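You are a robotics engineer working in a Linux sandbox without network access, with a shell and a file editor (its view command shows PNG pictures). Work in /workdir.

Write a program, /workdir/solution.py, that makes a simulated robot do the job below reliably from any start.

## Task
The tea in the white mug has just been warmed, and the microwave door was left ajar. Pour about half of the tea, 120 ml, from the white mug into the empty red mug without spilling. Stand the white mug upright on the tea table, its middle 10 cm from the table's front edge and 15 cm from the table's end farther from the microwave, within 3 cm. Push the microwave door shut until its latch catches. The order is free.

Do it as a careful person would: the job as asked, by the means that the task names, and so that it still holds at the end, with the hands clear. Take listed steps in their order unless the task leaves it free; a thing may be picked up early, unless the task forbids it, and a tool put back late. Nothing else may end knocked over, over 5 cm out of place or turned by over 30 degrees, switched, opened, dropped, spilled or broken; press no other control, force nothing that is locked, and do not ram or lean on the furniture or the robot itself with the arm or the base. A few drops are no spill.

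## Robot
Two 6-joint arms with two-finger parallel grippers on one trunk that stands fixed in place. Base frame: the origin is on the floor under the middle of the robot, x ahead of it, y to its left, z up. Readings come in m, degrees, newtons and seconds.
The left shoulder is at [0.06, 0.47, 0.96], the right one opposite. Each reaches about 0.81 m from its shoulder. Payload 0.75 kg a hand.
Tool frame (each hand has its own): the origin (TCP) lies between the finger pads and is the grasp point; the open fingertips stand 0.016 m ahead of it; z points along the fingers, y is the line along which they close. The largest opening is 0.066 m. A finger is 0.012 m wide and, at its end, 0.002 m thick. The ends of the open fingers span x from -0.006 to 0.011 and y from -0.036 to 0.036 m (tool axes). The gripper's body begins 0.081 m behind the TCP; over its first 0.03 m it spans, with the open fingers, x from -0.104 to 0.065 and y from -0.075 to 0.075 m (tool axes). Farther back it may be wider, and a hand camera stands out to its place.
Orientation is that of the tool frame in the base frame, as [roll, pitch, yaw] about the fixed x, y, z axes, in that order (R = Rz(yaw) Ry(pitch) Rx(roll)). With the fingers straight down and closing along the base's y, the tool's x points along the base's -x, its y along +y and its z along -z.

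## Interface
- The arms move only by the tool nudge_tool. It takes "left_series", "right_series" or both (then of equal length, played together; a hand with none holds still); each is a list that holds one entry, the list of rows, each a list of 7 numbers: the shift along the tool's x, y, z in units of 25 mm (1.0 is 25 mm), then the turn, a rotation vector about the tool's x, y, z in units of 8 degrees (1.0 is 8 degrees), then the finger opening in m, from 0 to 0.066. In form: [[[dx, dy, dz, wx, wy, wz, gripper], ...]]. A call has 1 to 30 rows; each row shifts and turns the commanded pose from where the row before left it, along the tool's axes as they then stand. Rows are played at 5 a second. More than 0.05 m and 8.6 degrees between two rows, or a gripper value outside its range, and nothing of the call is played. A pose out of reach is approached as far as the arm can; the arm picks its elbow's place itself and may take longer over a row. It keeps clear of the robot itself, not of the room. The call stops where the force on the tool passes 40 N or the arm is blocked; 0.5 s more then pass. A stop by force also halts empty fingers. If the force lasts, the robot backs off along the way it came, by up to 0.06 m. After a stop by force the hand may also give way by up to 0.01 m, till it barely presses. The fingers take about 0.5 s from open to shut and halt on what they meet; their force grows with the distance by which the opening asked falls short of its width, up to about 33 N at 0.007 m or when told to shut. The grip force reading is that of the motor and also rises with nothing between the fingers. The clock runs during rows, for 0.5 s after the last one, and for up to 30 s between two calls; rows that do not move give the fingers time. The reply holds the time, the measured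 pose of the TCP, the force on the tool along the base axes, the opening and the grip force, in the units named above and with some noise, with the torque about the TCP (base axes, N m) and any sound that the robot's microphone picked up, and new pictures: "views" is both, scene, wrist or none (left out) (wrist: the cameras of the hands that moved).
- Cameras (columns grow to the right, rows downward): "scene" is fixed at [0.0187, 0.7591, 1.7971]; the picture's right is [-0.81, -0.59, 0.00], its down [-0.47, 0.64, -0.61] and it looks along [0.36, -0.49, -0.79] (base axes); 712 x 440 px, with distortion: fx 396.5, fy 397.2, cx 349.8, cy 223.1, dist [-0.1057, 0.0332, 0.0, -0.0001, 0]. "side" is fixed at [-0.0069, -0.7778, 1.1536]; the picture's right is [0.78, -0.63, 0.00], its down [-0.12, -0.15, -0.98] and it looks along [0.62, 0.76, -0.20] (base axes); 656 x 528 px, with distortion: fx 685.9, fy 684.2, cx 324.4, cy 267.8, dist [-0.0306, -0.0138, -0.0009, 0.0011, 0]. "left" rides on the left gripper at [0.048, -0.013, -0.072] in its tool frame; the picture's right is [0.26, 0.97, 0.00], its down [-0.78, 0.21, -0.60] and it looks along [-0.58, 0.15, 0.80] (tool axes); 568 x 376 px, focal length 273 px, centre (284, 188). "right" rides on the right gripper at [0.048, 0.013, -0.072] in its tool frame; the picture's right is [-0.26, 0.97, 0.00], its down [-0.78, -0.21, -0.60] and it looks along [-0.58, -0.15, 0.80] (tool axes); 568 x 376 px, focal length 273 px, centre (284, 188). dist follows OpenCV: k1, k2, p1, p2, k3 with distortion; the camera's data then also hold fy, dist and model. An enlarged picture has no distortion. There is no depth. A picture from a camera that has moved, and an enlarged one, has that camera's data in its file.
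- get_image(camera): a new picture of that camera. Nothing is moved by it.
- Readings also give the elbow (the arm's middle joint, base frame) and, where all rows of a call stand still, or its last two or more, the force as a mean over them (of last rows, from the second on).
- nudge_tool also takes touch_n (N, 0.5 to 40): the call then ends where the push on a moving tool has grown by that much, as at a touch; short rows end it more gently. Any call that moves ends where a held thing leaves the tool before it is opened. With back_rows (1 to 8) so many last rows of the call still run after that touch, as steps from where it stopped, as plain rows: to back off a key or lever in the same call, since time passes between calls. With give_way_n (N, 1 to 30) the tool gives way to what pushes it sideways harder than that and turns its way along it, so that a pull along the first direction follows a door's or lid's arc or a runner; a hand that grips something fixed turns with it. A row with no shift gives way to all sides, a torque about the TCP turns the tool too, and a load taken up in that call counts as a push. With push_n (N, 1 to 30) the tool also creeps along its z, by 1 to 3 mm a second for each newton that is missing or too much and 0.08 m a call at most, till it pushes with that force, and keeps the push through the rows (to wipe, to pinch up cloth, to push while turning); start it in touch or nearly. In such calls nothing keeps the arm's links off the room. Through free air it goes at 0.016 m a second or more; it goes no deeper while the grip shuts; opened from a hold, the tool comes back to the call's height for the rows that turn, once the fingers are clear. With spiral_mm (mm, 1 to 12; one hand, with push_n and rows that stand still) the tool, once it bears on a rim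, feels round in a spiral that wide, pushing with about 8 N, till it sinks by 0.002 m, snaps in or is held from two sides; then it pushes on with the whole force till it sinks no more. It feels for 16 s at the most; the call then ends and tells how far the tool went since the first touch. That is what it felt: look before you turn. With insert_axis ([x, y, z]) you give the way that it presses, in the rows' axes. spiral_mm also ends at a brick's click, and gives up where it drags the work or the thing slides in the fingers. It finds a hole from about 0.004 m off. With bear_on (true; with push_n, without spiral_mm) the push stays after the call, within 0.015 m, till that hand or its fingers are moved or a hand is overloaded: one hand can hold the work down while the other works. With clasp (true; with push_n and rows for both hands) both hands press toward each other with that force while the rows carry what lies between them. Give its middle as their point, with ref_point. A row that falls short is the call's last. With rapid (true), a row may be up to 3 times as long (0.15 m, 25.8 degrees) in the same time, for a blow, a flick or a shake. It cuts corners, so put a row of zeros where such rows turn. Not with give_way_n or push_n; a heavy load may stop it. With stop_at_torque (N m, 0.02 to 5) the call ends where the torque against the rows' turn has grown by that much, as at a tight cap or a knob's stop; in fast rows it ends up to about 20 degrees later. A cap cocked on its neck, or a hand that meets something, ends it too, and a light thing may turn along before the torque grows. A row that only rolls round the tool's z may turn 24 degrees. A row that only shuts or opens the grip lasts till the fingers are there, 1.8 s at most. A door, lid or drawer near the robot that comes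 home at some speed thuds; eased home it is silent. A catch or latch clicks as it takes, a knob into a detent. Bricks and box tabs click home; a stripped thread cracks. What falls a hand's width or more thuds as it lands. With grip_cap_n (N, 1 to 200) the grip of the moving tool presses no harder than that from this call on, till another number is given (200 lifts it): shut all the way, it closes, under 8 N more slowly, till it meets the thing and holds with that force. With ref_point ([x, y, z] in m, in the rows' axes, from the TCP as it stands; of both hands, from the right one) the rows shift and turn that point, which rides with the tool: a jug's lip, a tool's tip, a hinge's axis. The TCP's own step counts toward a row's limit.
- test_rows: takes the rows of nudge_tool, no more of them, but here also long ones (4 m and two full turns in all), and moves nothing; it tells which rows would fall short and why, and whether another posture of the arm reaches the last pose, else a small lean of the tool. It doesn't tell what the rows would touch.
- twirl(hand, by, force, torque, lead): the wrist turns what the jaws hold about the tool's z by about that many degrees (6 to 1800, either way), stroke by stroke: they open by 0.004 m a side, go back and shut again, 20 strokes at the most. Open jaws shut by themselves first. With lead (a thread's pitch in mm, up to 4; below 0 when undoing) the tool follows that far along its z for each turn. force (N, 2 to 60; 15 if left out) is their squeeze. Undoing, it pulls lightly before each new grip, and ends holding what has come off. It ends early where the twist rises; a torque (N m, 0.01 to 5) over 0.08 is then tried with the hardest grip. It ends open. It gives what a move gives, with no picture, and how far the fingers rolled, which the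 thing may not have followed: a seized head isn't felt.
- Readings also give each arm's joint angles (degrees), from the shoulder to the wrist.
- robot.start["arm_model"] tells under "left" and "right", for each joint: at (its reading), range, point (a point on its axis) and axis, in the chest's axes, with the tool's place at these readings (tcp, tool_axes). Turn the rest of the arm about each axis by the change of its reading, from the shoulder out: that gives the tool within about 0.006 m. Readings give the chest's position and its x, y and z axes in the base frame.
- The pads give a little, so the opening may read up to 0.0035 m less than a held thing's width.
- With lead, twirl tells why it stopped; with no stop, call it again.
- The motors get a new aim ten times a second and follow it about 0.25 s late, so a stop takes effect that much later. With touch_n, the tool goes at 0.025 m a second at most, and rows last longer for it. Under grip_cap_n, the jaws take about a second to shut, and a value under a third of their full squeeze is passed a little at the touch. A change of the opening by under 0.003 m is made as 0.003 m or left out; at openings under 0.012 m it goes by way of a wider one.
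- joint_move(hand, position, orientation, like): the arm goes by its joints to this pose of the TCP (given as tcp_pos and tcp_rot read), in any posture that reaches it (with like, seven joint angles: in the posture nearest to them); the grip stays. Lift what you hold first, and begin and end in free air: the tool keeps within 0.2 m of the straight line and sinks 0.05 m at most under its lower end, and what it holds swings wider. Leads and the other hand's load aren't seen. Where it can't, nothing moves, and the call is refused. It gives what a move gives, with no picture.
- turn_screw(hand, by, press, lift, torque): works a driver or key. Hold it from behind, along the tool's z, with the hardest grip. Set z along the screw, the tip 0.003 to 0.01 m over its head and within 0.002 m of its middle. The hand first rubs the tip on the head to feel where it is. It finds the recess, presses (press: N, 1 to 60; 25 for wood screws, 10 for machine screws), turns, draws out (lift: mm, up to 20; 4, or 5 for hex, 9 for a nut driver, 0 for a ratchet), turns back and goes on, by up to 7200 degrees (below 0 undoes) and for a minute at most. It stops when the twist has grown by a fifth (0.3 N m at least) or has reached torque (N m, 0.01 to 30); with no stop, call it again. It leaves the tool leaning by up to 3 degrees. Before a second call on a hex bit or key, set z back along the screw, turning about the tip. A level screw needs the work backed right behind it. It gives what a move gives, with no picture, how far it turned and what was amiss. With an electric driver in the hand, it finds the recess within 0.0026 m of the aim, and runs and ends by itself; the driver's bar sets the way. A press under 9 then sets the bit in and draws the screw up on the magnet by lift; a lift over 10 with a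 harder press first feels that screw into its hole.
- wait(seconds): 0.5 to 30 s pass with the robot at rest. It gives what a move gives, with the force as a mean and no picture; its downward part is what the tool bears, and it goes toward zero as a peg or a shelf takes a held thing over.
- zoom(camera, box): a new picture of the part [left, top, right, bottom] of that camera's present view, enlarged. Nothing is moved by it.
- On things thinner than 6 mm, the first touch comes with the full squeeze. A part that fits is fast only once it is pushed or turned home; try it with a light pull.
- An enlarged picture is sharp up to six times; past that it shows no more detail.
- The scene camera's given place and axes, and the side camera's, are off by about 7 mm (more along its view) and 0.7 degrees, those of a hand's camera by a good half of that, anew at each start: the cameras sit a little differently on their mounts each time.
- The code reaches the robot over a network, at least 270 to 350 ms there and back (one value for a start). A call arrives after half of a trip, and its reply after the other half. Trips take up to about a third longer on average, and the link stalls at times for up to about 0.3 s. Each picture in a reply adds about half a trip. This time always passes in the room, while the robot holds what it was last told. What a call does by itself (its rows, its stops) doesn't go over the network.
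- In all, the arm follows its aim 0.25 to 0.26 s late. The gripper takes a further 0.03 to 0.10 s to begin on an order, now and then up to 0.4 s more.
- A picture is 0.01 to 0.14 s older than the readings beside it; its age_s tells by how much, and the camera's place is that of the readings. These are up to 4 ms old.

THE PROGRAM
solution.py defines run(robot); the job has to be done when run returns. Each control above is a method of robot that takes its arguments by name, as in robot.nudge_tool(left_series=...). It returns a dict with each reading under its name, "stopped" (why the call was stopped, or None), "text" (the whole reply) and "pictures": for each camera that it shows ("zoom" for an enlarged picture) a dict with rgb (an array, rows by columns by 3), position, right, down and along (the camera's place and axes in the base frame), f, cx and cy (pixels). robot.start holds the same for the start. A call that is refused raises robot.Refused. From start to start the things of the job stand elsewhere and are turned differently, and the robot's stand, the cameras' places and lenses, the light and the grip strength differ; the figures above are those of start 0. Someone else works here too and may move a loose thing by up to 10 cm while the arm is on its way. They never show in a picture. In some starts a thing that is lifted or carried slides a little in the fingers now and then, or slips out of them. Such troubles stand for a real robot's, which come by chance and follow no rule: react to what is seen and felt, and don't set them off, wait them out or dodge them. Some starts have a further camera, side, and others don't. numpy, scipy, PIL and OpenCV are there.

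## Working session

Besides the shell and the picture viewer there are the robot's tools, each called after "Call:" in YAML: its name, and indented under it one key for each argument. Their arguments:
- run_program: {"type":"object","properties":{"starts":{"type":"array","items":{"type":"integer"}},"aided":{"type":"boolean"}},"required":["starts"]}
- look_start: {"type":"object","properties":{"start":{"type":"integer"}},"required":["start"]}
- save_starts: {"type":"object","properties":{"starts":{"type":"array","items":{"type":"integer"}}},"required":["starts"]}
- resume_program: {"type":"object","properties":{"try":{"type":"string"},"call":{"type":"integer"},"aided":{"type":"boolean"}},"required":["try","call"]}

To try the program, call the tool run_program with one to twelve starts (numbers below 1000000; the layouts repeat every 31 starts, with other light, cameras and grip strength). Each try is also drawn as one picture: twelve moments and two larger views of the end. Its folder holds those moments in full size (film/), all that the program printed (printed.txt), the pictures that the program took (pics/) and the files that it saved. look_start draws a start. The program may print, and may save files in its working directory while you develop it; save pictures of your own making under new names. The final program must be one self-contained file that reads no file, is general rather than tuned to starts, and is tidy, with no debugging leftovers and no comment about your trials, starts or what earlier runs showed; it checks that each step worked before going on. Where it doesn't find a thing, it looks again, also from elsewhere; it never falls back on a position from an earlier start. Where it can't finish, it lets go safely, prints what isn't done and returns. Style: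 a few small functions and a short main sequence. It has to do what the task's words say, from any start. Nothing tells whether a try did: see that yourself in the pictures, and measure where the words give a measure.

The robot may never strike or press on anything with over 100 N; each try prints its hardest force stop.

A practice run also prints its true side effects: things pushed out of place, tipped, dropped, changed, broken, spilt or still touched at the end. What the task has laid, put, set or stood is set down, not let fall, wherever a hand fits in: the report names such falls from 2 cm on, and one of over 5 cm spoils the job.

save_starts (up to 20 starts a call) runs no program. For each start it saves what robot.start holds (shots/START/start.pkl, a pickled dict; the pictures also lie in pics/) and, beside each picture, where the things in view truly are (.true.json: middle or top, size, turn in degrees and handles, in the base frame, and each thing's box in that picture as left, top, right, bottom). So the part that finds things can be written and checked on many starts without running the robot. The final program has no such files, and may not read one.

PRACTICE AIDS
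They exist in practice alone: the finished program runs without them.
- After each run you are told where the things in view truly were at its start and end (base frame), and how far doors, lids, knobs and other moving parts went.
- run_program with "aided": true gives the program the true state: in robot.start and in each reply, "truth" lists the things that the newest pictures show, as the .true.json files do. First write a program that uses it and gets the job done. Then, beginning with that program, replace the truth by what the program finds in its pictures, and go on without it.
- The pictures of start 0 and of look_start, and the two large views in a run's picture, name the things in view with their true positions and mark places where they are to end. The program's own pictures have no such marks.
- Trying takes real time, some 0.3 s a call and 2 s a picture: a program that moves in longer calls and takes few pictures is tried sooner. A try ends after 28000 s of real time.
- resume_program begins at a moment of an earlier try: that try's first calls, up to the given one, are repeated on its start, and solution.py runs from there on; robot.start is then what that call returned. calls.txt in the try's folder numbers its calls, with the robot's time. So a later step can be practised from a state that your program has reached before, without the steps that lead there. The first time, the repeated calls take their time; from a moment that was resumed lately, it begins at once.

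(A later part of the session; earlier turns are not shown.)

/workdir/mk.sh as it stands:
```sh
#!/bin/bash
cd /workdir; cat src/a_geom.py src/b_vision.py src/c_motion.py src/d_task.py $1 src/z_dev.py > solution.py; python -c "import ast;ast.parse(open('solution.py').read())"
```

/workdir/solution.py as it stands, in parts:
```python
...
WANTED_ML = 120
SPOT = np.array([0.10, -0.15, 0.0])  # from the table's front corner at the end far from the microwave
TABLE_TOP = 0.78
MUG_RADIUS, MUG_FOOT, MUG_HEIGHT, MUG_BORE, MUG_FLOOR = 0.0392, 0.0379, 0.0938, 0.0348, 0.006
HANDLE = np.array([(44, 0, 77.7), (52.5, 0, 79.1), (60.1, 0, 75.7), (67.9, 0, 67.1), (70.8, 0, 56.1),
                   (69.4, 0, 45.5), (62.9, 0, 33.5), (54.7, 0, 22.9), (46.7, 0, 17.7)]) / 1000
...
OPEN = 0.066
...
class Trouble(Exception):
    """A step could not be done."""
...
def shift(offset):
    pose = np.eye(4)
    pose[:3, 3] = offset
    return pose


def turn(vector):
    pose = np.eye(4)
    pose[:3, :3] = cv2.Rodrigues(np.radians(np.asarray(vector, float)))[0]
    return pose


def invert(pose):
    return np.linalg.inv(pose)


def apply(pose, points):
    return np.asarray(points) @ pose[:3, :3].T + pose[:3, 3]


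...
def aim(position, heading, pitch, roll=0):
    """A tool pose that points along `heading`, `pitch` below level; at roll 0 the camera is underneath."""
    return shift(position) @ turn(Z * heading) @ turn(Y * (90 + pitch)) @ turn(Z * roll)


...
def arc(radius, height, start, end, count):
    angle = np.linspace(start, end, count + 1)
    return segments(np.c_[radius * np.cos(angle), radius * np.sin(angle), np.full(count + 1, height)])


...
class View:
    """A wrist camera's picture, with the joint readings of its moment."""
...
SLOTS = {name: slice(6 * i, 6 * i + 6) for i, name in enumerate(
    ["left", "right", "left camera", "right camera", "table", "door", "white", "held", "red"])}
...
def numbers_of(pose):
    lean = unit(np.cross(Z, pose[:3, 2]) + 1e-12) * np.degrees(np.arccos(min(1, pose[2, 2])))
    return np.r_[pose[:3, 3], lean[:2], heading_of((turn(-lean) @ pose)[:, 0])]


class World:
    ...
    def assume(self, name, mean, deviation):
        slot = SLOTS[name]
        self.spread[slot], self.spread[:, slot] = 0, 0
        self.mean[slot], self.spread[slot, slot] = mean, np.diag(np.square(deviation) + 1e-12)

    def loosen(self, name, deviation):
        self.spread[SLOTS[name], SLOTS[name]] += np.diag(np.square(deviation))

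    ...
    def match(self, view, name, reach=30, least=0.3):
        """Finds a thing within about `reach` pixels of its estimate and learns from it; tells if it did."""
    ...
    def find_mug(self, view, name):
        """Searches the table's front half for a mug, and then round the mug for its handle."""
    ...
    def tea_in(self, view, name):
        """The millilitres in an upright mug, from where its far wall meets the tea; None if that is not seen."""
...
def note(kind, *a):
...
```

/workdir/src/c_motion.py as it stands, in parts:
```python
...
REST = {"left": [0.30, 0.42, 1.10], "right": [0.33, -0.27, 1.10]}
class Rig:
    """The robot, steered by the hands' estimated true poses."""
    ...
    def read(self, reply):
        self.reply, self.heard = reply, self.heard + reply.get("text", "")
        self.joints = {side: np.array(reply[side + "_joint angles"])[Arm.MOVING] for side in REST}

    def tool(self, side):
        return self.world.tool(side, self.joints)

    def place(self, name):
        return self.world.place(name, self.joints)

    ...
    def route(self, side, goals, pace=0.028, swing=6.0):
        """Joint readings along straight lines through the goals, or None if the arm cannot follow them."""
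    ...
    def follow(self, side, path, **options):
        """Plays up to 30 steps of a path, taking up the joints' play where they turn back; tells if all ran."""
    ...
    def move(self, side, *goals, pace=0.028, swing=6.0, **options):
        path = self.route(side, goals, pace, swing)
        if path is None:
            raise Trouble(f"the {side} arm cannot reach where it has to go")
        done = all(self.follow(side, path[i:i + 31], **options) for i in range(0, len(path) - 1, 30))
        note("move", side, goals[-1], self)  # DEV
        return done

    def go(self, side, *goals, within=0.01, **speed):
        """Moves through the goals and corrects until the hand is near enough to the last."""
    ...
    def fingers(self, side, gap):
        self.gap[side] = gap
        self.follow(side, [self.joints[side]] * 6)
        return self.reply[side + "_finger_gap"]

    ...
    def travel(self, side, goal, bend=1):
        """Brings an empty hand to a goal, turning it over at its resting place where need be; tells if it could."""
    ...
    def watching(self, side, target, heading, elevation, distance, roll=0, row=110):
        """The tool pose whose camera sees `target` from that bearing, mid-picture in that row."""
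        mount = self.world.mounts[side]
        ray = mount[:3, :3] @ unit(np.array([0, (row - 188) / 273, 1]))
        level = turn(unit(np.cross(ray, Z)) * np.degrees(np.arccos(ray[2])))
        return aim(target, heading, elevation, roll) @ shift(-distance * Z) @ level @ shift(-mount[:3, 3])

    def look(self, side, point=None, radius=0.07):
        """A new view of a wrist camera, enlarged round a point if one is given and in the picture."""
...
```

View /workdir/v/m1.png

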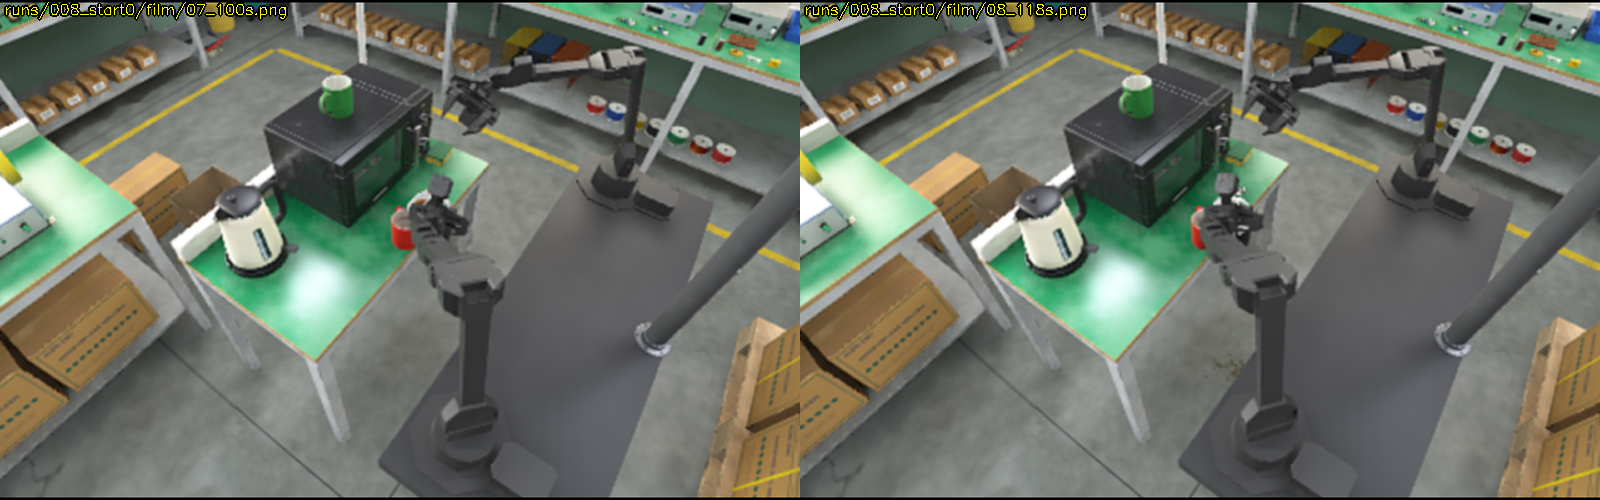

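```bash
cd /workdir; cp src/d_task.py src/d_task_old.txt; cat > src/d_task.py <<'E'

# ---------------------------------------------------------------- the door

def measure_table(rig):
    """Finds each camera's fingers, and the table's front edge and free end."""
    world = rig.world
    world.assume("table", [0.48, 0.45, TABLE_TOP, 0, 0, 0], [0.05, 0.08, 0, 0, 0, 2])
    for side in REST:
        world.match(View(rig.robot.start["pictures"][side], side, rig.joints), "fingers", 15)
    found = 0
    for position, heading in (([0.36, 0.40, 1.08], 0), ([0.46, 0.40, 1.06], -65), ([0.36, 0.50, 1.05], -20),
                              ([0.38, 0.30, 1.08], 10)):
        if rig.travel("left", aim(position, heading, 90)):
            found += world.match(rig.look("left"), "table", 100, 0.2)
        if found >= 2 and world.spread[SLOTS["table"], SLOTS["table"]][1, 1] < 0.02 ** 2:
            return
    raise Trouble("the table's corner was not found")


def door_angle(rig):
    """The angle by which the door stands open."""
    world = rig.world
    for along, heading in ((-0.62, 15), (-0.55, 30), (-0.7, 0)):
        target = apply(rig.place("table"), [0.12, along, 0])
        if rig.travel("right", rig.watching("right", target, heading, 58, 0.38, row=130)):
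            view = rig.look("right")
            world.match(view, "table", 60, 0.15)
            if world.match(view, "door", 60, 0.5):
                return (world.mean[SLOTS["table"]] - world.mean[SLOTS["door"]])[5]
    raise Trouble("the microwave's door was not found")


def push_door(rig, angle):
    """Pushes the door along its arc with shut fingers, at the end in small steps; tells if the latch clicked."""
    def pushing(opening, standoff=0.0):
        return rig.place("door") @ turn(Z * (angle - opening)) @ aim([-0.017 - standoff, -0.21, 0.205], 8, 12)

    rig.fingers("right", 0.0)
    if not rig.travel("right", shift(0.03 * Z) @ pushing(angle + 3, 0.08)):
        raise Trouble("the door is out of reach")
    rig.go("right", pushing(angle + 3, 0.03))
    rig.heard = ""
    rig.move("right", *(pushing(opening) for opening in np.linspace(max(angle, 9), 9, 3)), pace=0.006)
    path = rig.route("right", [pushing(opening) for opening in (4, 0, -6)], pace=0.0015) or []
    for i in range(0, len(path) - 2, 2):
        if "click" in rig.heard or rig.reply["right_force"][0] < -30 or not rig.follow("right", path[i:i + 3]):
            break
        note("text", "  push", i, rig.tool("right")[:3, 3], rig.reply["right_force"], rig.heard)  # DEV
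    rig.move("right", pushing(0, 0.15))
    rig.fingers("right", OPEN)
    return "click" in rig.heard


def shut_door(rig):
    world = rig.world
    ajar = rig.place("table") @ shift([0.2, -0.38, 0]) @ turn(Z * -20)
    world.assume("door", numbers_of(ajar), [0.03, 0.04, 0, 0, 0, 8])
    angle = door_angle(rig)
    for _ in range(3):
        clicked = push_door(rig, angle)
        world.mean[SLOTS["door"]][5] += angle
        world.loosen("door", [0, 0, 0, 0, 0, 4])
        angle = door_angle(rig)
        note("text", "door after", angle, clicked)  # DEV
        if clicked and angle < 4:
            return
    raise Trouble("the latch did not catch")


# ---------------------------------------------------------------- the mugs

GRASP = shift([0.063, 0.002, 0.035]) @ turn(Y * 32) @ aim([0, 0, 0], 90, 33)  # the tool in the mug's frame
SAG = 4
LIP = np.array([-MUG_BORE, 0, MUG_HEIGHT])
BACK, GAP, RATE, EXTRA, HOLD = 0.0, 0.01, 3, 5, 8


def search(rig, side, name, stations, *bearing):
    """Looks for a mug along the table, from one station after another."""
    for along in stations:
        if rig.travel(side, rig.watching(side, apply(rig.place("table"), [0.1, along, 0.05]), *bearing)):
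            view = rig.look(side)
            rig.world.match(view, "table", 30, 0.15)
            if rig.world.find_mug(view, name):
                return
    raise Trouble(f"the {name} mug was not found")


def inspect_white(rig):
    """Finds the white mug and tells how many millilitres it holds."""
    for heading in (-60, -45, -75, -60):
        search(rig, "left", "white", (-0.22, -0.38, -0.1, -0.45), heading, 55, 0.33, 0, 130)
        middle = apply(rig.place("white"), 0.06 * Z)
        rig.travel("left", rig.watching("left", middle, heading, 58, 0.28, row=100))
        view = rig.look("left", middle, 0.08)
        rig.world.loosen("white", [0.005, 0.005, 0, 0, 0, 5])
        tea = rig.world.match(view, "white") and rig.world.tea_in(view, "white")
        if tea:
            return tea
    raise Trouble("the tea in the white mug was not seen")


def watch_red(rig):
    """Finds the red mug and stations the right hand where its camera sees the pouring."""
    for _ in range(3):
        search(rig, "right", "red", (-0.42, -0.55, -0.3), 60, 52, 0.38, 160, 215)
        target = apply(rig.place("red"), 0.11 * Z) - 0.03 * X
        poses = [rig.watching("right", target, heading, 55, 0.36, 160, 230) for heading in (85, 75, 65, 55)]
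        for pose in [pose for pose in poses if rig.route("right", [pose])][:1]:
            rig.go("right", pose, within=0.02)
        view = rig.look("right")
        rig.world.match(view, "table", 15, 0.15)
        if rig.world.match(view, "red", 15):
            return
    raise Trouble("the red mug was lost from sight")


def grasp_white(rig):
    """Passes one finger through the white mug's handle and shuts the hand; tells if it holds the handle."""
    def approach(standoff):
        return rig.place("white") @ GRASP @ shift(-standoff * Z)

    if not rig.travel("left", shift(0.05 * Z) @ approach(0.16), -1):
        raise Trouble("the white mug's handle is out of reach")
    for standoff in (0.13, 0.065):
        rig.go("left", approach(standoff), within=0.005)
        rig.world.loosen("white", [0.008, 0.008, 0.002, 0, 0, 4])
        if not rig.world.match(rig.look("left"), "white"):
            return False
    rig.fingers("left", 0.028)
    for standoff in (0.045, 0.028, 0.012, 0):
        rig.go("left", approach(standoff), within=0.002, pace=0.008)
    rig.holding = 0.004 < rig.fingers("left", 0.0) < 0.014
    note("text", "gap", rig.reply["left_finger_gap"], rig.reply["left_grip_force"])  # DEV
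    return rig.holding


def let_go(rig):
    """Opens the left hand and draws it out of the handle."""
    pose, rig.holding = rig.tool("left"), False
    rig.fingers("left", max(0.028, rig.gap["left"]))
    rig.move("left", pose @ shift(-0.07 * Z), pace=0.008)
    rig.fingers("left", OPEN)
    rig.move("left", shift(0.08 * Z) @ pose @ shift(-0.12 * Z))


def carry(rig, *poses, **speed):
    """Moves the held mug through these poses."""
    hold = invert(rig.place("held")) @ rig.tool("left")
    rig.go("left", *(pose @ hold for pose in poses), **{"within": 0.005, "pace": 0.012, "swing": 3, **speed})


def check_held(rig, side):
    """Measures anew how the mug sits in the fingers."""
    rig.world.loosen("held", [0.002, 0.002, 0.002, 1, 2, 1])
    view = rig.look(side, apply(rig.place("held"), 0.05 * Z) - 0.02 * Z, 0.11) if side == "right" else rig.look(side)
    return rig.world.match(view, "held", 40)


def take_white(rig):
    """Lifts the white mug by its handle and tells how many millilitres it holds."""
    world = rig.world
    for _ in range(4):
        tea = inspect_white(rig)
        if grasp_white(rig):
            mug = rig.place("white")
            world.grip = invert(GRASP) @ shift(GRASP[:3, 3]) @ turn(-SAG * Y) @ shift(-GRASP[:3, 3])
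            world.assume("held", np.zeros(6), [0.005, 0.005, 0.008, 3, 5, 5])
            carry(rig, shift(0.02 * Z) @ mug, pace=0.005, swing=2)
            check_held(rig, "left")
            carry(rig, shift(0.125 * Z) @ mug)
            check_held(rig, "left")
            return tea
        let_go(rig)
    raise Trouble("the white mug could not be taken")


def left_in_mug(tilt):
    """The millilitres that a mug holds at this tilt."""
    x = np.linspace(-MUG_BORE, MUG_BORE, 201)
    depth = np.maximum(0, MUG_HEIGHT - MUG_FLOOR - (x + MUG_BORE) * np.tan(np.radians(tilt)))
    return 1e6 * (2 * np.sqrt(np.maximum(0, MUG_BORE ** 2 - x ** 2)) * depth).sum() * (x[1] - x[0])


def tilt_for(millilitres):
    tilts = np.arange(85, 0, -0.5)
    return np.interp(millilitres, [left_in_mug(tilt) for tilt in tilts], tilts)


def pouring(red, tilt, gap):
    """The white mug's pose with its lip over the red mug, as low as leaves that gap between the two."""
    heading = min(15, 0.7 * tilt - 10)
    mug = shift(apply(red, MUG_HEIGHT * Z)) @ turn(Z * heading) @ shift(-BACK * X) @ turn(Y * tilt) @ turn(Z * 180) @ shift(-LIP)
    obstacles = apply(red, np.r_[arc(MUG_RADIUS, MUG_HEIGHT, 0, 2 * np.pi, 36)[:, 0], HANDLE * 1.07])
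    while True:
        x, y, z = apply(invert(mug), obstacles).T
        beside, beyond = np.hypot(x, y) - MUG_RADIUS, np.abs(z - MUG_HEIGHT / 2) - MUG_HEIGHT / 2
        if np.hypot(np.maximum(beside, 0), np.maximum(beyond, 0)).min() > gap:
            return mug
        mug = shift(0.001 * Z) @ mug


def pour(rig, tea):
    world = rig.world
    red = rig.place("red")
    carry(rig, pouring(red, 0, 0.03))
    check_held(rig, "right")
    first, peak = tilt_for(tea) - 8, tilt_for(tea - WANTED_ML) + EXTRA
    carry(rig, *(pouring(red, tilt, 0.02) for tilt in np.linspace(0, first, 6)))
    check_held(rig, "right")
    carry(rig, pouring(red, first, GAP + 0.003), within=0.002)
    check_held(rig, "right")
    tilts = np.r_[np.arange(peak, first, -RATE)[::-1], [peak] * HOLD, np.arange(peak - 6, first, -6)]
    note("text", "POUR", tea, first, peak, BACK, GAP, RATE, HOLD, len(tilts), np.degrees(np.arccos(rig.place("held")[2, 2])))  # DEV
    hold = invert(rig.place("held")) @ rig.tool("left")
    rig.move("left", *(pouring(red, tilt, GAP) @ hold for tilt in tilts), pace=0.04, swing=7)
    check_held(rig, "right")
    carry(rig, *(pouring(red, tilt, 0.03) for tilt in np.linspace(first, 0, 6)))
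    check_held(rig, "right")
    carry(rig, shift([0, 0.15, 0]) @ rig.place("held"))
    view = rig.look("right", apply(red, 0.06 * Z))
    world.loosen("red", [0.002, 0.002, 0, 0, 0, 2])
    world.match(view, "red", 15)
    note("text", "RED", world.tea_in(view, "red"))  # DEV


def set_down(rig):
    world = rig.world
    spot = rig.place("table") @ shift(SPOT) @ turn(Z * 180) @ shift(-0.0095 * X)
    carry(rig, shift(0.12 * Z) @ spot)
    carry(rig, shift(0.03 * Z) @ spot)
    check_held(rig, "left")
    for _ in range(14):
        height = rig.place("held")[2, 3]
        hold = invert(rig.place("held")) @ rig.tool("left")
        rig.move("left", shift((height - TABLE_TOP - 0.005) * Z) @ spot @ hold, pace=0.002)
        note("text", "  down", height, rig.place("held")[2, 3], rig.reply["left_force"])  # DEV
        if height - rig.place("held")[2, 3] < 0.001 and height < TABLE_TOP + 0.01:
            break
    let_go(rig)
    note("text", "WHITE", inspect_white(rig))  # DEV
    note("text", "placed", apply(invert(world.place("table")) @ world.place("white"), 0.0095 * X))  # DEV


def run(robot):
    rig = Rig(robot)
    measure_table(rig)
    shut_door(rig)
    watch_red(rig)
    tea = take_white(rig)
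    pour(rig, tea)
    set_down(rig)
E
sed -i 's/self.heard + reply.get("text", "")/self.heard + str(reply.get("heard") or "")/' src/c_motion.py
cat > x1.py <<'E'

import os
START = int(os.getcwd().split("start")[-1]) if "start" in os.getcwd() else -1
BACK, GAP, RATE, EXTRA, HOLD = {
 31: (0.0, 0.01, 3, 5, 8), 36: (-0.006, 0.01, 3, 5, 8), 33: (0.006, 0.01, 3, 5, 8),
 40: (0.0, 0.01, 5, 7, 6), 42: (0.0, 0.01, 1.5, 3, 4), 48: (-0.006, 0.01, 0.7, 2, 10)}.get(START, (0.0, 0.01, 3, 5, 8))
E
./mk.sh x1.py; grep -n "heard" solution.py | head
```

```text
439:        self.heard, self.holding = "", False
443:        self.reply, self.heard = reply, self.heard + str(reply.get("heard") or "")
592:    rig.heard = ""
596:        if "click" in rig.heard or rig.reply["right_force"][0] < -30 or not rig.follow("right", path[i:i + 3]):
598:        note("text", "  push", i, rig.tool("right")[:3, 3], rig.reply["right_force"], rig.heard)  # DEV
601:    return "click" in rig.heard
```

Call:
run_program:
  starts: [31,36,33,40,42,48]
  aided: true

```text
start 31: the program ran to its end; ended at 136 s after 72 calls; force stops 0; side effects: none; picture: runs/009_start31/film.png
truly, at the start (base frame, m): mug middle [0.539, 0.204, 0.827], turned 180.0 degrees; mug middle [0.503, 0.048, 0.827], turned -36.0 degrees; tea table top [0.56, 0.05, 0.78], turned 90.0 degrees; microwave door middle [0.602, -0.029, 0.916], turned to 20.0 degrees (shut 0.0, open 100.0); teaspoon middle [0.51, -0.125, 0.787], turned -90.0 degrees; microwave power dial middle [0.63, -0.253, 0.967], turned to 180.0 degrees (shut 0.0, open 180.0); microwave timer dial middle [0.63, -0.253, 0.874], turned to 0.0 degrees (shut 0.0, open 300.0)
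truly, at the end (base frame, m): mug middle [0.555, 0.337, 0.827], turned -179.0 degrees; mug middle [0.503, 0.048, 0.827], turned -36.0 degrees; tea table top [0.56, 0.05, 0.78], turned 90.0 degrees; microwave door middle [0.658, -0.034, 0.916], turned to -0.0 degrees (shut 0.0, open 100.0); microwave power dial middle [0.63, -0.253, 0.967], turned to 180.0 degrees (shut 0.0, open 180.0); kettle switch middle [0.713, 0.293, 0.818], turned to 0.0 degrees (shut 0.0, open 14.0); kettle lid middle [0.811, 0.345, 0.995], turned to -0.0 degrees (shut 0.0, open 82.0); teaspoon middle [0.51, -0.125, 0.787], turned -90.0 degrees; microwave timer dial middle [0.63, -0.253, 0.874], turned to 0.0 degrees (shut 0.0, open 300.0); kettle middle [0.81, 0.317, 0.894], turned -90.0 degrees; mug middle [0.8, -0.032, 1.087], turned 90.0 degrees; kettle base middle [0.81, 0.348, 0.791], turned -90.0 degrees; sponge middle [0.611, -0.324, 0.796]
truly, parts that move: microwave door turns from 0 (shut) to 100 (open) degrees: 20 at the start, -0 to 20 on the way, -0 at the end; microwave power dial turns from 0 (shut) to 180 (open) degrees: 180 at the start, 180 to 180 on the way, 180 at the end; microwave timer dial turns from 0 (shut) to 300 (open) degrees: 0 at the start, 0 to 0 on the way, 0 at the end; kettle lid turns from 0 (shut) to 82 (open) degrees: -0 at the start, -0 to -0 on the way, -0 at the end; kettle switch turns from 0 (shut) to 14 (open) degrees: 0 at the start, 0 to 0 on the way, 0 at the end; microwave turntable turns from 0 (shut) to 90 (open) degrees: 0 at the start, 0 to 0 on the way, 0 at the end
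2, in travel
    self.go(side, shift(REST[side] - self.tool(side)[:3, 3]) @ self.tool(side), within=0.03)
    ~~~~~~~^^^^^^^^^^^^^^^^^^^^^^^^^^^^^^^^^^^^^^^^^^^^^^^^^^^^^^^^^^^^^^^^^^^^^^^^^^^^^^^^^
  File "solution.py", line 493, in go
    if not self.move(side, *goals, **speed):
           ~~~~~~~~~^^^^^^^^^^^^^^^^^^^^^^^
  File "solution.py", line 485, in move
    raise Trouble(f"the {side} arm cannot reach where it has to go")
<run_path>.Trouble: the left arm cannot reach where it has to go

start 36: the program ran to its end; ended at 115 s after 64 calls; force stops 1, the hardest at 40 N; side effects: mug is still touched; picture: runs/009_start36/film.png
truly, at the start (base frame, m): mug middle [0.547, 0.023, 0.827], turned 180.0 degrees; mug middle [0.495, -0.114, 0.827], turned -173.0 degrees; microwave door middle [0.602, -0.129, 0.916], turned to 20.0 degrees (shut 0.0, open 100.0); microwave power dial middle [0.63, -0.353, 0.967], turned to 180.0 degrees (shut 0.0, open 180.0); teaspoon middle [0.51, -0.289, 0.787], turned -90.0 degrees; microwave timer dial middle [0.63, -0.353, 0.874], turned to 0.0 degrees (shut 0.0, open 300.0); sponge middle [0.611, -0.424, 0.796]
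truly, at the end (base frame, m): mug middle [0.446, -0.129, 0.933], turned -162.0 degrees; mug middle [0.494, -0.114, 0.828], turned -173.0 degrees; tea table top [0.56, -0.05, 0.78], turned 90.0 degrees; microwave door middle [0.658, -0.134, 0.916], turned to -0.0 degrees (shut 0.0, open 100.0); microwave power dial middle [0.63, -0.353, 0.967], turned to 180.0 degrees (shut 0.0, open 180.0); teaspoon middle [0.51, -0.289, 0.787], turned -90.0 degrees; microwave timer dial middle [0.63, -0.353, 0.874], turned to 0.0 degrees (shut 0.0, open 300.0); mug middle [0.8, -0.132, 1.087], turned 90.0 degrees; sponge middle [0.611, -0.424, 0.796]; microwave turntable middle [0.793, -0.142, 0.828], turned to 0.0 degrees (shut 0.0, open 90.0)
truly, parts that move: microwave door turns from 0 (shut) to 100 (open) degrees: 20 at the start, -0 to 20 on the way, -0 at the end; microwave power dial turns from 0 (shut) to 180 (open) degrees: 180 at the start, 180 to 180 on the way, 180 at the end; microwave timer dial turns from 0 (shut) to 300 (open) degrees: 0 at the start, 0 to 0 on the way, 0 at the end; kettle lid turns from 0 (shut) to 82 (open) degrees: -0 at the start, -0 to -0 on the way, -0 at the end; kettle switch turns from 0 (shut) to 14 (open) degrees: 0 at the start, 0 to 0 on the way, 0 at the end; microwave turntable turns from 0 (shut) to 90 (open) degrees: 0 at the start, 0 to 0 on the way, 0 at the end
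ose in poses), **{"within": 0.005, "pace": 0.012, "swing": 3, **speed})
    ~~~~~~^^^^^^^^^^^^^^^^^^^^^^^^^^^^^^^^^^^^^^^^^^^^^^^^^^^^^^^^^^^^^^^^^^^^^^^^^^^^^^^^^^^^^^^^^^^^^^^^^^^
  File "solution.py", line 494, in go
    raise Trouble(f"the {side} arm was stopped: {self.reply['stopped']}")
<run_path>.Trouble: the left arm was stopped: stopped in row 6 (left hand): the force on the tool passed its limit at 40 N (the readings are from after the stop); the commanded pose is now the measured one

start 33: the program ran to its end; ended at 142 s after 80 calls; force stops 0; side effects: none; picture: runs/009_start33/film.png
truly, at the start (base frame, m): mug middle [0.52, 0.268, 0.827], turned 180.0 degrees; mug middle [0.558, 0.093, 0.827], turned 46.0 degrees; microwave door middle [0.602, -0.079, 0.916], turned to 20.0 degrees (shut 0.0, open 100.0); teaspoon middle [0.51, -0.156, 0.787], turned -90.0 degrees; microwave power dial middle [0.63, -0.303, 0.967], turned to 180.0 degrees (shut 0.0, open 180.0)
truly, at the end (base frame, m): mug middle [0.548, 0.302, 0.827], turned -180.0 degrees; mug middle [0.558, 0.093, 0.827], turned 46.0 degrees; tea table top [0.56, 0.0, 0.78], turned 90.0 degrees; microwave door middle [0.658, -0.084, 0.916], turned to -0.0 degrees (shut 0.0, open 100.0); mug middle [0.8, -0.082, 1.087], turned 90.0 degrees; kettle lid middle [0.811, 0.295, 0.995], turned to -0.0 degrees (shut 0.0, open 82.0); microwave power dial middle [0.63, -0.303, 0.967], turned to 180.0 degrees (shut 0.0, open 180.0); kettle switch middle [0.713, 0.243, 0.818], turned to 0.0 degrees (shut 0.0, open 14.0); kettle middle [0.81, 0.267, 0.894], turned -90.0 degrees; teaspoon middle [0.51, -0.156, 0.787], turned -90.0 degrees; microwave timer dial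 middle [0.63, -0.303, 0.874], turned to 0.0 degrees (shut 0.0, open 300.0); kettle base middle [0.81, 0.298, 0.791], turned -90.0 degrees; microwave turntable middle [0.793, -0.092, 0.828], turned to 0.0 degrees (shut 0.0, open 90.0)
truly, parts that move: microwave door turns from 0 (shut) to 100 (open) degrees: 20 at the start, -0 to 20 on the way, -0 at the end; microwave power dial turns from 0 (shut) to 180 (open) degrees: 180 at the start, 180 to 180 on the way, 180 at the end; kettle lid turns from 0 (shut) to 82 (open) degrees: -0 at the start, -0 to -0 on the way, -0 at the end; kettle switch turns from 0 (shut) to 14 (open) degrees: 0 at the start, 0 to 0 on the way, 0 at the end; microwave timer dial turns from 0 (shut) to 300 (open) degrees: 0 at the start, 0 to 0 on the way, 0 at the end; microwave turntable turns from 0 (shut) to 90 (open) degrees: 0 at the start, 0 to 0 on the way, 0 at the end

start 40: the program ran to its end; ended at 170 s after 99 calls; force stops 0; side effects: none; picture: runs/009_start40/film.png
truly, at the start (base frame, m): mug middle [0.548, 0.394, 0.827], turned -180.0 degrees; mug middle [0.565, 0.145, 0.827], turned -153.0 degrees; tea table top [0.61, 0.05, 0.78], turned 90.0 degrees; microwave door middle [0.652, -0.029, 0.916], turned to 20.0 degrees (shut 0.0, open 100.0); teaspoon middle [0.602, -0.03, 0.787], turned -90.0 degrees
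truly, at the end (base frame, m): mug middle [0.599, 0.346, 0.827], turned -179.0 degrees; mug middle [0.565, 0.145, 0.827], turned -153.0 degrees; tea table top [0.61, 0.05, 0.78], turned 90.0 degrees; microwave door middle [0.708, -0.034, 0.916], turned to -0.0 degrees (shut 0.0, open 100.0); kettle switch middle [0.763, 0.293, 0.818], turned to 0.0 degrees (shut 0.0, open 14.0); mug middle [0.85, -0.032, 1.087], turned 90.0 degrees; microwave power dial middle [0.681, -0.253, 0.967], turned to 180.0 degrees (shut 0.0, open 180.0); teaspoon middle [0.602, -0.03, 0.787], turned -90.0 degrees; kettle lid middle [0.86, 0.345, 0.995], turned to -0.0 degrees (shut 0.0, open 82.0); kettle middle [0.86, 0.317, 0.894], turned -90.0 degrees; kettle base middle [0.86, 0.348, 0.791], turned -90.0 degrees; microwave timer dial middle [0.681, -0.253, 0.874], turned to 0.0 degrees (shut 0.0, open 300.0); microwave turntable middle [0.844, -0.042, 0.828], turned to 0.0 degrees (shut 0.0, open 90.0)
truly, parts that move: microwave door turns from 0 (shut) to 100 (open) degrees: 20 at the start, -0 to 20 on the way, -0 at the end; kettle switch turns from 0 (shut) to 14 (open) degrees: 0 at the start, 0 to 0 on the way, 0 at the end; kettle lid turns from 0 (shut) to 82 (open) degrees: -0 at the start, -0 to -0 on the way, -0 at the end; microwave power dial turns from 0 (shut) to 180 (open) degrees: 180 at the start, 180 to 180 on the way, 180 at the end; microwave timer dial turns from 0 (shut) to 300 (open) degrees: 0 at the start, 0 to 0 on the way, 0 at the end; microwave turntable turns from 0 (shut) to 90 (open) degrees: 0 at the start, 0 to 0 on the way, 0 at the end
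2, in travel
    self.go(side, shift(REST[side] - self.tool(side)[:3, 3]) @ self.tool(side), within=0.03)
    ~~~~~~~^^^^^^^^^^^^^^^^^^^^^^^^^^^^^^^^^^^^^^^^^^^^^^^^^^^^^^^^^^^^^^^^^^^^^^^^^^^^^^^^^
  File "solution.py", line 493, in go
    if not self.move(side, *goals, **speed):
           ~~~~~~~~~^^^^^^^^^^^^^^^^^^^^^^^
  File "solution.py", line 485, in move
    raise Trouble(f"the {side} arm cannot reach where it has to go")
<run_path>.Trouble: the left arm cannot reach where it has to go

start 42: the program ran to its end; ended at 180 s after 103 calls; force stops 0; side effects: spilled 113 ml or g; something was spilt; picture: runs/009_start42/film.png
truly, at the start (base frame, m): mug middle [0.595, 0.126, 0.827], turned 180.0 degrees; mug middle [0.581, 0.004, 0.827], turned -110.0 degrees; tea table top [0.61, 0.05, 0.78], turned 90.0 degrees; microwave door middle [0.652, -0.029, 0.916], turned to 20.0 degrees (shut 0.0, open 100.0); teaspoon middle [0.56, -0.166, 0.787], turned -90.0 degrees
truly, at the end (base frame, m): mug middle [0.597, 0.355, 0.827], turned -176.0 degrees; mug middle [0.577, -0.053, 0.827], turned -109.0 degrees; tea table top [0.61, 0.05, 0.78], turned 90.0 degrees; microwave door middle [0.708, -0.034, 0.916], turned to -0.0 degrees (shut 0.0, open 100.0); microwave power dial middle [0.68, -0.253, 0.967], turned to 180.0 degrees (shut 0.0, open 180.0); kettle lid middle [0.861, 0.345, 0.995], turned to -0.0 degrees (shut 0.0, open 82.0); microwave timer dial middle [0.68, -0.253, 0.874], turned to 0.0 degrees (shut 0.0, open 300.0); kettle switch middle [0.763, 0.293, 0.818], turned to 0.0 degrees (shut 0.0, open 14.0); mug middle [0.85, -0.032, 1.087], turned 90.0 degrees; teaspoon middle [0.56, -0.166, 0.787], turned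 -90.0 degrees; kettle middle [0.86, 0.317, 0.894], turned -90.0 degrees; kettle base middle [0.86, 0.348, 0.791], turned -90.0 degrees; sponge middle [0.661, -0.324, 0.796]; microwave turntable middle [0.843, -0.042, 0.828], turned to 0.0 degrees (shut 0.0, open 90.0)
truly, parts that move: microwave door turns from 0 (shut) to 100 (open) degrees: 20 at the start, -0 to 20 on the way, -0 at the end; kettle switch turns from 0 (shut) to 14 (open) degrees: 0 at the start, 0 to 0 on the way, 0 at the end; kettle lid turns from 0 (shut) to 82 (open) degrees: -0 at the start, -0 to -0 on the way, -0 at the end; microwave power dial turns from 0 (shut) to 180 (open) degrees: 180 at the start, 180 to 180 on the way, 180 at the end; microwave timer dial turns from 0 (shut) to 300 (open) degrees: 0 at the start, 0 to 0 on the way, 0 at the end; microwave turntable turns from 0 (shut) to 90 (open) degrees: 0 at the start, 0 to 0 on the way, 0 at the end

start 48: the program ran to its end; ended at 147 s after 76 calls; force stops 0; side effects: none; picture: runs/009_start48/film.png
truly, at the start (base frame, m): mug middle [0.552, 0.245, 0.827], turned 180.0 degrees; mug middle [0.572, 0.008, 0.827], turned 64.0 degrees; tea table top [0.56, -0.05, 0.78], turned 90.0 degrees; microwave door middle [0.602, -0.129, 0.916], turned to 20.0 degrees (shut 0.0, open 100.0); teaspoon middle [0.51, -0.178, 0.787], turned -90.0 degrees; microwave power dial middle [0.63, -0.353, 0.967], turned to 180.0 degrees (shut 0.0, open 180.0)
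truly, at the end (base frame, m): mug middle [0.548, 0.248, 0.827], turned 180.0 degrees; mug middle [0.572, 0.008, 0.827], turned 64.0 degrees; tea table top [0.56, -0.05, 0.78], turned 90.0 degrees; microwave door middle [0.658, -0.134, 0.916], turned to -0.0 degrees (shut 0.0, open 100.0); microwave power dial middle [0.63, -0.353, 0.967], turned to 180.0 degrees (shut 0.0, open 180.0); mug middle [0.8, -0.132, 1.087], turned 90.0 degrees; kettle switch middle [0.713, 0.193, 0.818], turned to 0.0 degrees (shut 0.0, open 14.0); microwave timer dial middle [0.63, -0.353, 0.874], turned to 0.0 degrees (shut 0.0, open 300.0); teaspoon middle [0.51, -0.178, 0.787], turned -90.0 degrees; kettle lid middle [0.811, 0.245, 0.995], turned to -0.0 degrees (shut 0.0, open 82.0); kettle middle [0.81, 0.217, 0.894], turned -90.0 degrees; kettle base middle [0.81, 0.248, 0.791], turned -90.0 degrees; microwave turntable middle [0.793, -0.142, 0.828], turned to 0.0 degrees (shut 0.0, open 90.0); sponge middle [0.611, -0.424, 0.796]
truly, parts that move: microwave door turns from 0 (shut) to 100 (open) degrees: 20 at the start, -0 to 20 on the way, -0 at the end; microwave power dial turns from 0 (shut) to 180 (open) degrees: 180 at the start, 180 to 180 on the way, 180 at the end; kettle lid turns from 0 (shut) to 82 (open) degrees: -0 at the start, -0 to -0 on the way, -0 at the end; kettle switch turns from 0 (shut) to 14 (open) degrees: 0 at the start, 0 to 0 on the way, 0 at the end; microwave timer dial turns from 0 (shut) to 300 (open) degrees: 0 at the start, 0 to 0 on the way, 0 at the end; microwave turntable turns from 0 (shut) to 90 (open) degrees: 0 at the start, 0 to 0 on the way, 0 at the end
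2, in travel
    self.go(side, shift(REST[side] - self.tool(side)[:3, 3]) @ self.tool(side), within=0.03)
    ~~~~~~~^^^^^^^^^^^^^^^^^^^^^^^^^^^^^^^^^^^^^^^^^^^^^^^^^^^^^^^^^^^^^^^^^^^^^^^^^^^^^^^^^
  File "solution.py", line 493, in go
    if not self.move(side, *goals, **speed):
           ~~~~~~~~~^^^^^^^^^^^^^^^^^^^^^^^
  File "solution.py", line 485, in move
    raise Trouble(f"the {side} arm cannot reach where it has to go")
<run_path>.Trouble: the left arm cannot reach where it has to go
```

```bash
cd /workdir; for s in 31 33 40 42 48 36; do echo "== $s"; grep -E "POUR|RED|WHITE|level|placed|door after|gap|held|match .* red" runs/009_start$s/notes.txt | cut -c1-190 | sed 's/  */ /g'; done; grep -E "push" runs/009_start3[13]/notes.txt | cut -c1-150; tail -22 runs/009_start36/notes.txt | grep " mv " | cut -c1-260
```

```text
== 31
[14] door after -0.6431 True
[16] match 9 red 1.00 0.78 [ 0.4859 0.0671 0.78 0. 0. -0.0291] 
[16] match 10 red 1.00 0.76 [ 0.4855 0.0651 0.78 0. 0. -35.5187] 
[18] match 12 red 1.00 0.75 [ 0.4845 0.0636 0.78 0. 0. -35.7664] 
[22] level 17 white 59.5 step 27.71
[40] gap 0.0094 20.9
[43] match 20 held 0.40 0.30 [ 0.5573 0.2087 0.7981 -4.0207 -1.2077 171.9703] [-0.0001 -0.0106 -0.0005 3.8662 1.8191 -7.5239]
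[45] match 21 held 0.42 0.37 [ 0.5571 0.2107 0.9028 -2.082 -0.4899 -176.3264] [-0.0003 -0.0099 -0.002 2.3968 0.7853 3.7044]
[49] match 22 held 1.00 0.76 [ 0.4506 0.0995 0.9008 -2.8853 0.4686 -176.2927] [ 0.0079 -0.0181 -0.0022 2.9909 0.3828 12.6995]
[51] match 23 held 1.00 0.74 [ 0.4044 0.0471 0.9077 -10.5631 36.2589 -163.6341] [ 0.0063 -0.0195 -0.0024 4.3793 -0.2955 13.5817]
[53] match 24 held 1.00 0.74 [ 0.4062 0.0431 0.9037 -9.9534 35.4086 -164.7547] [ 0.0063 -0.0191 -0.002 4.3315 -0.1957 13.4448]
[53] POUR 203.5 36.57 70.86 0 0.01 3 8 25 36.78
[55] match 25 held 1.00 0.75 [ 0.4038 0.0395 0.89 -10.3095 39.908 -165.5114] [ 0.0057 -0.0196 -0.0029 4.0672 0.0764 13.2171]
[58] match 26 held 1.00 0.78 [ 0.4488 0.07 0.9048 1.1601 -0.5544 170.0742] [ 0.0059 -0.0184 -0.0003 2.9662 0.1637 13.8723]
[60] match 27 red 1.00 0.76 [ 0.486 0.0625 0.78 0. 0. -35.4645] 
[60] level 28 red 38.5 step 17.27
[60] RED 123.6
[63] match 29 held 0.42 0.24 [ 0.5592 0.3386 0.8091 -0.9061 -0.6563 179.1139] [ 0.0073 -0.02 0.0043 3.7545 1.9254 14.0074]
 note("text", "WHITE", inspect_white(rig)) # DEV
== 33
[15] door after -0.555 True
[17] match 9 red 1.00 0.85 [ 0.543 0.0874 0.78 0. 0. -0.001 ] 
[17] match 10 red 1.00 0.83 [ 0.5424 0.0862 0.78 0. 0. 46.255 ] 
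[19] match 12 red 1.00 0.71 [ 0.5405 0.0841 0.78 0. 0. 46.5704] 
[23] level 17 white 59.25 step 23.1
[41] gap 0.0087 30.2
[44] match 20 held 0.46 0.39 [ 0.5451 0.2729 0.8033 -0.2952 -2.5706 -179.622 ] [-0.0011 -0.0051 0.0018 0.3651 2.7693 2.4074]
[46] match 21 held 0.42 0.32 [ 0.5415 0.276 0.907 -5.5954 -1.5448 176.4773] [ 0.0009 -0.0085 0.0014 5.8808 1.9634 -1.3777]
[49] match 22 held 0.98 0.76 [ 0.5018 0.0945 0.9072 -1.6964 -1.0711 178.2801] [ 0.0065 -0.0041 0.0023 1.6925 1.0373 8.2271]
[51] match 23 held 0.85 0.75 [ 0.4537 0.0606 0.8999 -9.8707 35.9569 -165.0861] [ 0.0055 -0.0073 -0.0016 2.6311 0.8341 8.3755]
[53] match 24 held 0.96 0.77 [ 0.4627 0.0612 0.8918 -9.9119 35.6048 -164.5085] [ 0.0043 -0.0078 -0.0023 2.8823 0.8341 8.5678]
[53] POUR 202.6 36.78 71.04 0.006 0.01 3 8 25 36.96
[55] match 25 held 1.00 0.76 [ 0.46 0.0565 0.8824 -9.7012 39.5956 -165.1118] [ 0.0043 -0.0069 -0.0013 2.3906 1.1725 8.6448]
[58] match 26 held 1.00 0.77 [ 0.5076 0.0887 0.9071 0.8735 -0.0374 170.6238] [ 0.0033 -0.0069 -0.0006 1.3798 0.7676 9.4992]
[61] match 27 red 1.00 0.73 [ 0.5476 0.0786 0.78 0. 0. 45.7123] 
[61] level 28 red 38.75 step 17.28
[61] RED 124.6
[65] match 29 held 0.44 0.36 [ 0.5714 0.299 0.8101 -0.8252 -1.9422 178.6304] [ 0.0007 -0.0131 0.0029 2.0035 3.4784 9.091 ]
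[80] level 34 white 24.5 step 17.25
[80] WHITE 70.38
[80] placed [ 0.1069 -0.1462 -0. ]
== 40
[28] door after 1.017 True
[30] match 9 red 1.00 0.81 [0.5775 0.1565 0.78 0. 0. 0.1957] 
[30] match 10 red 1.00 0.81 [ 0.577 0.1547 0.78 0. 0. -152.9476] 
[32] match 12 red 1.00 0.75 [ 0.5759 0.1527 0.78 0. 0. -152.8228] 
[38] level 19 white 10.75 step 4.197
[44] level 27 white 64.25 step 4.12
[50] level 34 white 59.25 step 24.39
[65] gap 0.0097 19.5
[68] match 37 held 0.42 0.30 [ 0.5708 0.3883 0.8016 -3.8165 -2.069 179.2685] [-0.0006 -0.0014 0.0009 3.6419 2.152 -0.1941]
[70] match 38 held 0.55 0.22 [ 0.5645 0.391 0.9064 -0.1496 -6.635 -173.9223] [ 0.0028 -0.0049 0.0012 0.0234 6.9151 6.9836]
[72] match 39 held 1.00 0.75 [ 0.5468 0.1843 0.9052 -1.4235 1.8426 -172.6752] [ 0.0069 -0.0148 -0.0008 2.5523 -2.2124 16.0732]
[75] match 40 held 1.00 0.74 [ 0.5013 0.1295 0.9085 -10.5663 36.0838 -164.0331] [ 0.007 -0.0154 -0.0023 3.4285 -2.3543 16.3827]
[78] match 41 held 1.00 0.78 [ 0.5032 0.1299 0.9001 -9.4308 35.5203 -165.1018] [ 0.0066 -0.0157 -0.0022 3.3387 -2.4906 16.3803]
[78] POUR 202.6 36.78 73.04 0 0.01 5 6 20 36.75
[80] match 42 held 1.00 0.78 [ 0.5039 0.1273 0.894 -8.2731 35.7795 -166.5765] [ 0.006 -0.0149 -0.0012 2.2853 -2.1588 15.1415]
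[83] match 43 held 1.00 0.80 [ 0.5489 0.1561 0.9061 0.5651 -0.1806 169.661 ] [ 0.0046 -0.0147 -0.0008 1.7356 -2.4925 15.0915]
[86] match 44 red 1.00 0.75 [ 0.5823 0.1488 0.78 0. 0. -154.4245] 
[86] level 45 red 39.75 step 23.11
[86] RED 128.4
[89] match 46 held 0.39 0.36 [ 0.6174 0.3375 0.8104 -0.9933 -1.4124 179.2775] [ 0.003 -0.0151 -0.001 1.9061 -0.4913 14.7281]
 note("text", "WHITE", inspect_white(rig)) # DEV
== 42
[27] door after -0.2117 True
[29] match 9 red 1.00 0.75 [0.5859 0.0261 0.78 0. 0. 0.6794] 
[29] match 10 red 1.00 0.66 [ 0.5848 0.0247 0.78 0. 0. -108.552 ] 
[31] match 12 red 1.00 0.67 [ 0.5846 0.0243 0.78 0. 0. -108.8782] 
[35] level 17 white 59.25 step 26.75
[55] gap 0.0099 19.7
[59] match 20 held 0.45 0.40 [ 0.6178 0.1263 0.8029 -0.8086 0.3517 -175.2613] [ 0.0002 0.0001 -0.0003 1.2053 -0.3812 4.7568]
[61] match 21 held 0.57 0.21 [ 0.6115 0.1214 0.9046 -0.4444 -5.5211 -175.7425] [ 0.002 0.0048 -0.0009 0.5076 5.9037 4.8455]
[64] match 22 held 1.00 0.78 [ 0.5509 0.035 0.9011 1.6187 1.8458 176.0239] [ 0.0053 -0.0033 -0.0019 -0.937 -2.2001 5.7941]
[69] match 23 held 0.97 0.77 [ 0.5061 0.0034 0.9061 -10.5044 35.8032 -164.2621] [ 0.0043 -0.0049 -0.0029 0.5124 -2.3244 5.9969]
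[74] match 24 held 1.00 0.78 [ 0.5073 0.0005 0.9007 -9.4034 35.5084 -164.9521] [ 0.0038 -0.0053 -0.0036 0.2825 -2.3881 6.0486]
[74] POUR 202.6 36.78 69.04 0 0.01 1.5 4 31 36.73
[77] match 25 held 1.00 0.77 [ 0.5053 0.0013 0.8822 -8.6317 37.8809 -165.2184] [ 0.0048 -0.0053 -0.0028 0.0142 -1.8578 6.0303]
[80] match 26 held 1.00 0.78 [ 0.5557 0.0316 0.9049 3.5888 0.7285 172.9068] [ 0.0069 -0.0051 -0.0025 -3.1725 -3.8331 8.3329]
[83] match 27 red 0.91 0.02 [ 0.59 0.0219 0.78 0. 0. -109.4762] 
[83] level 28 red 84 step 0.97
[83] RED None
[86] match 29 held 0.42 0.36 [ 0.6183 0.3475 0.8133 -0.7773 -2.6084 179.9466] [ 0.0023 -0.0131 -0.0006 -3.2861 -1.2904 9.1904]
[103] level 34 white 28.75 step 19.96
[103] WHITE 86.55
[103] placed [ 0.104 -0.1439 0. ]
== 48
[14] door after -0.2362 True
[16] match 9 red 1.00 0.87 [ 0.5656 -0.0006 0.78 0. 0. -0.1195] 
[16] match 10 red 1.00 0.76 [ 0.5648 -0.0013 0.78 0. 0. -122.8045] 
[18] match 12 red 1.00 0.55 [ 0.5613 -0.0041 0.78 0. 0. -122.8777] 
[22] level 17 white 59.5 step 25.53
[37] gap 0.0092 23.8
[40] match 20 held 0.42 0.35 [ 0.5733 0.2503 0.8009 -3.8116 -0.91 -174.5691] [ 0.0004 -0.0064 0.0005 4.0921 1.0368 5.7882]
[42] match 21 held 0.42 0.25 [ 0.5668 0.2549 0.9072 -3.239 -1.8918 177.164 ] [ 0.0034 -0.0091 0.0026 3.3728 2.1122 -2.6048]
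[45] match 22 held 1.00 0.72 [ 0.5275 0.0156 0.9045 -2.6505 0.9014 -177.3903] [ 0.0103 -0.0099 0.0027 2.9164 -0.4997 11.9844]
[49] match 23 held 1.00 0.79 [ 0.4839 -0.0232 0.9094 -10.6047 35.5585 -164.0242] [ 0.0101 -0.0141 -0.0008 3.8882 -0.5321 12.7493]
[54] match 24 held 1.00 0.78 [ 0.489 -0.0262 0.9072 -9.9732 35.151 -164.6409] [ 0.0087 -0.0139 -0.0022 4.1053 -0.6814 12.8522]
[54] POUR 203.5 36.57 67.86 -0.006 0.01 0.7 10 60 36.54
[57] match 25 held 1.00 0.72 [ 0.4848 -0.0189 0.8882 -2.1967 40.1286 -163.7852] [ 0.0096 -0.0201 -0.0031 -2.2619 -3.0175 15.831 ]
[60] match 26 held 1.00 0.75 [ 0.5325 -0.0018 0.9085 2.02 -0.5594 169.7378] [ 0.0091 -0.0198 -0.0017 -3.9672 -3.9424 15.83 ]
[63] match 27 red 0.96 0.54 [ 0.5624 -0.0066 0.78 0. 0. -123.07 ] 
[63] level 28 red 35.75 step 13.56
[63] RED 113.2
[67] match 29 held 0.41 0.19 [ 0.565 0.2464 0.8103 -0.2688 -0.3911 179.6452] [ 0.0054 -0.0211 -0.0022 -4.2231 -3.5204 15.9951]
 note("text", "WHITE", inspect_white(rig)) # DEV
== 36
[21] door after 0.4816 True
[23] match 9 red 1.00 0.75 [ 0.5127 -0.1102 0.78 0. 0. -0.1912] 
[23] match 10 red 1.00 0.74 [ 0.5116 -0.1102 0.78 0. 0. -173.0361] 
[25] match 12 red 1.00 0.72 [ 0.5117 -0.11 0.78 0. 0. -172.8576] 
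[28] level 17 white 59.5 step 27.63
[47] gap 0.0099 32.7
[51] match 20 held 0.45 0.46 [ 0.5641 0.0133 0.8008 -4.4694 0.6577 -179.2978] [ 0.0013 0.0016 0.0004 4.449 -0.4387 1.318 ]
[53] match 21 held 0.44 0.37 [ 0.5631 0.0249 0.9088 -3.8925 -0.6127 -178.1249] [ 0.0038 -0.0073 0.0027 3.929 0.5772 2.2438]
[56] match 22 held 1.00 0.82 [ 0.4901 -0.0976 0.9024 0.4631 0.7655 169.757 ] [ 0.0009 -0.0055 0. -0.1755 -0.874 -0.7236]
[59] match 23 held 1.00 0.75 [ 0.4443 -0.1295 0.9142 -10.2257 35.7851 -164.7659] [ 0.0006 -0.0035 0.0027 0.8931 -1.6482 -0.9462]
[61] match 24 held 1.00 0.73 [ 0.4395 -0.1317 0.9094 -9.4723 34.9659 -164.9502] [ 0.001 -0.0034 0.0019 0.9792 -1.3884 -0.578 ]
[61] POUR 203.5 36.57 70.86 -0.006 0.01 3 8 25 36.23
[63] match 25 held 1.00 0.76 [ 0.4368 -0.1318 0.8847 -9.6411 39.6578 -164.8605] [ 0.0011 -0.003 0.0023 1.2042 -1.1941 -0.4269]
runs/009_start33/notes.txt:[11]   push 0 [ 0.6089 -0.1222  0.9797] [12.9, 15.8, -5.6] click
[62]   mv l t 112.5 [ 0.413 -0.144  0.965] err [ -0.5  -1.2 -16.5] [ 1.   0.4 -0.5] q [  55.   46.   55. -142.  -32.  137.] F [20.8, -25.8, -7.2] 0.0091 
[64]   mv l t 115.2 [ 0.425 -0.1    0.935] err [-16.  -44.8  10.7] [ 1.8 36.8 24.4] q [  56.   46.   55. -149.  -32.  140.] F [-9.4, 10.3, -3.7] 0.0091 stopped in row 6 (left hand): the force on the tool passed its limit at 40 N (the readings are from after th
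```

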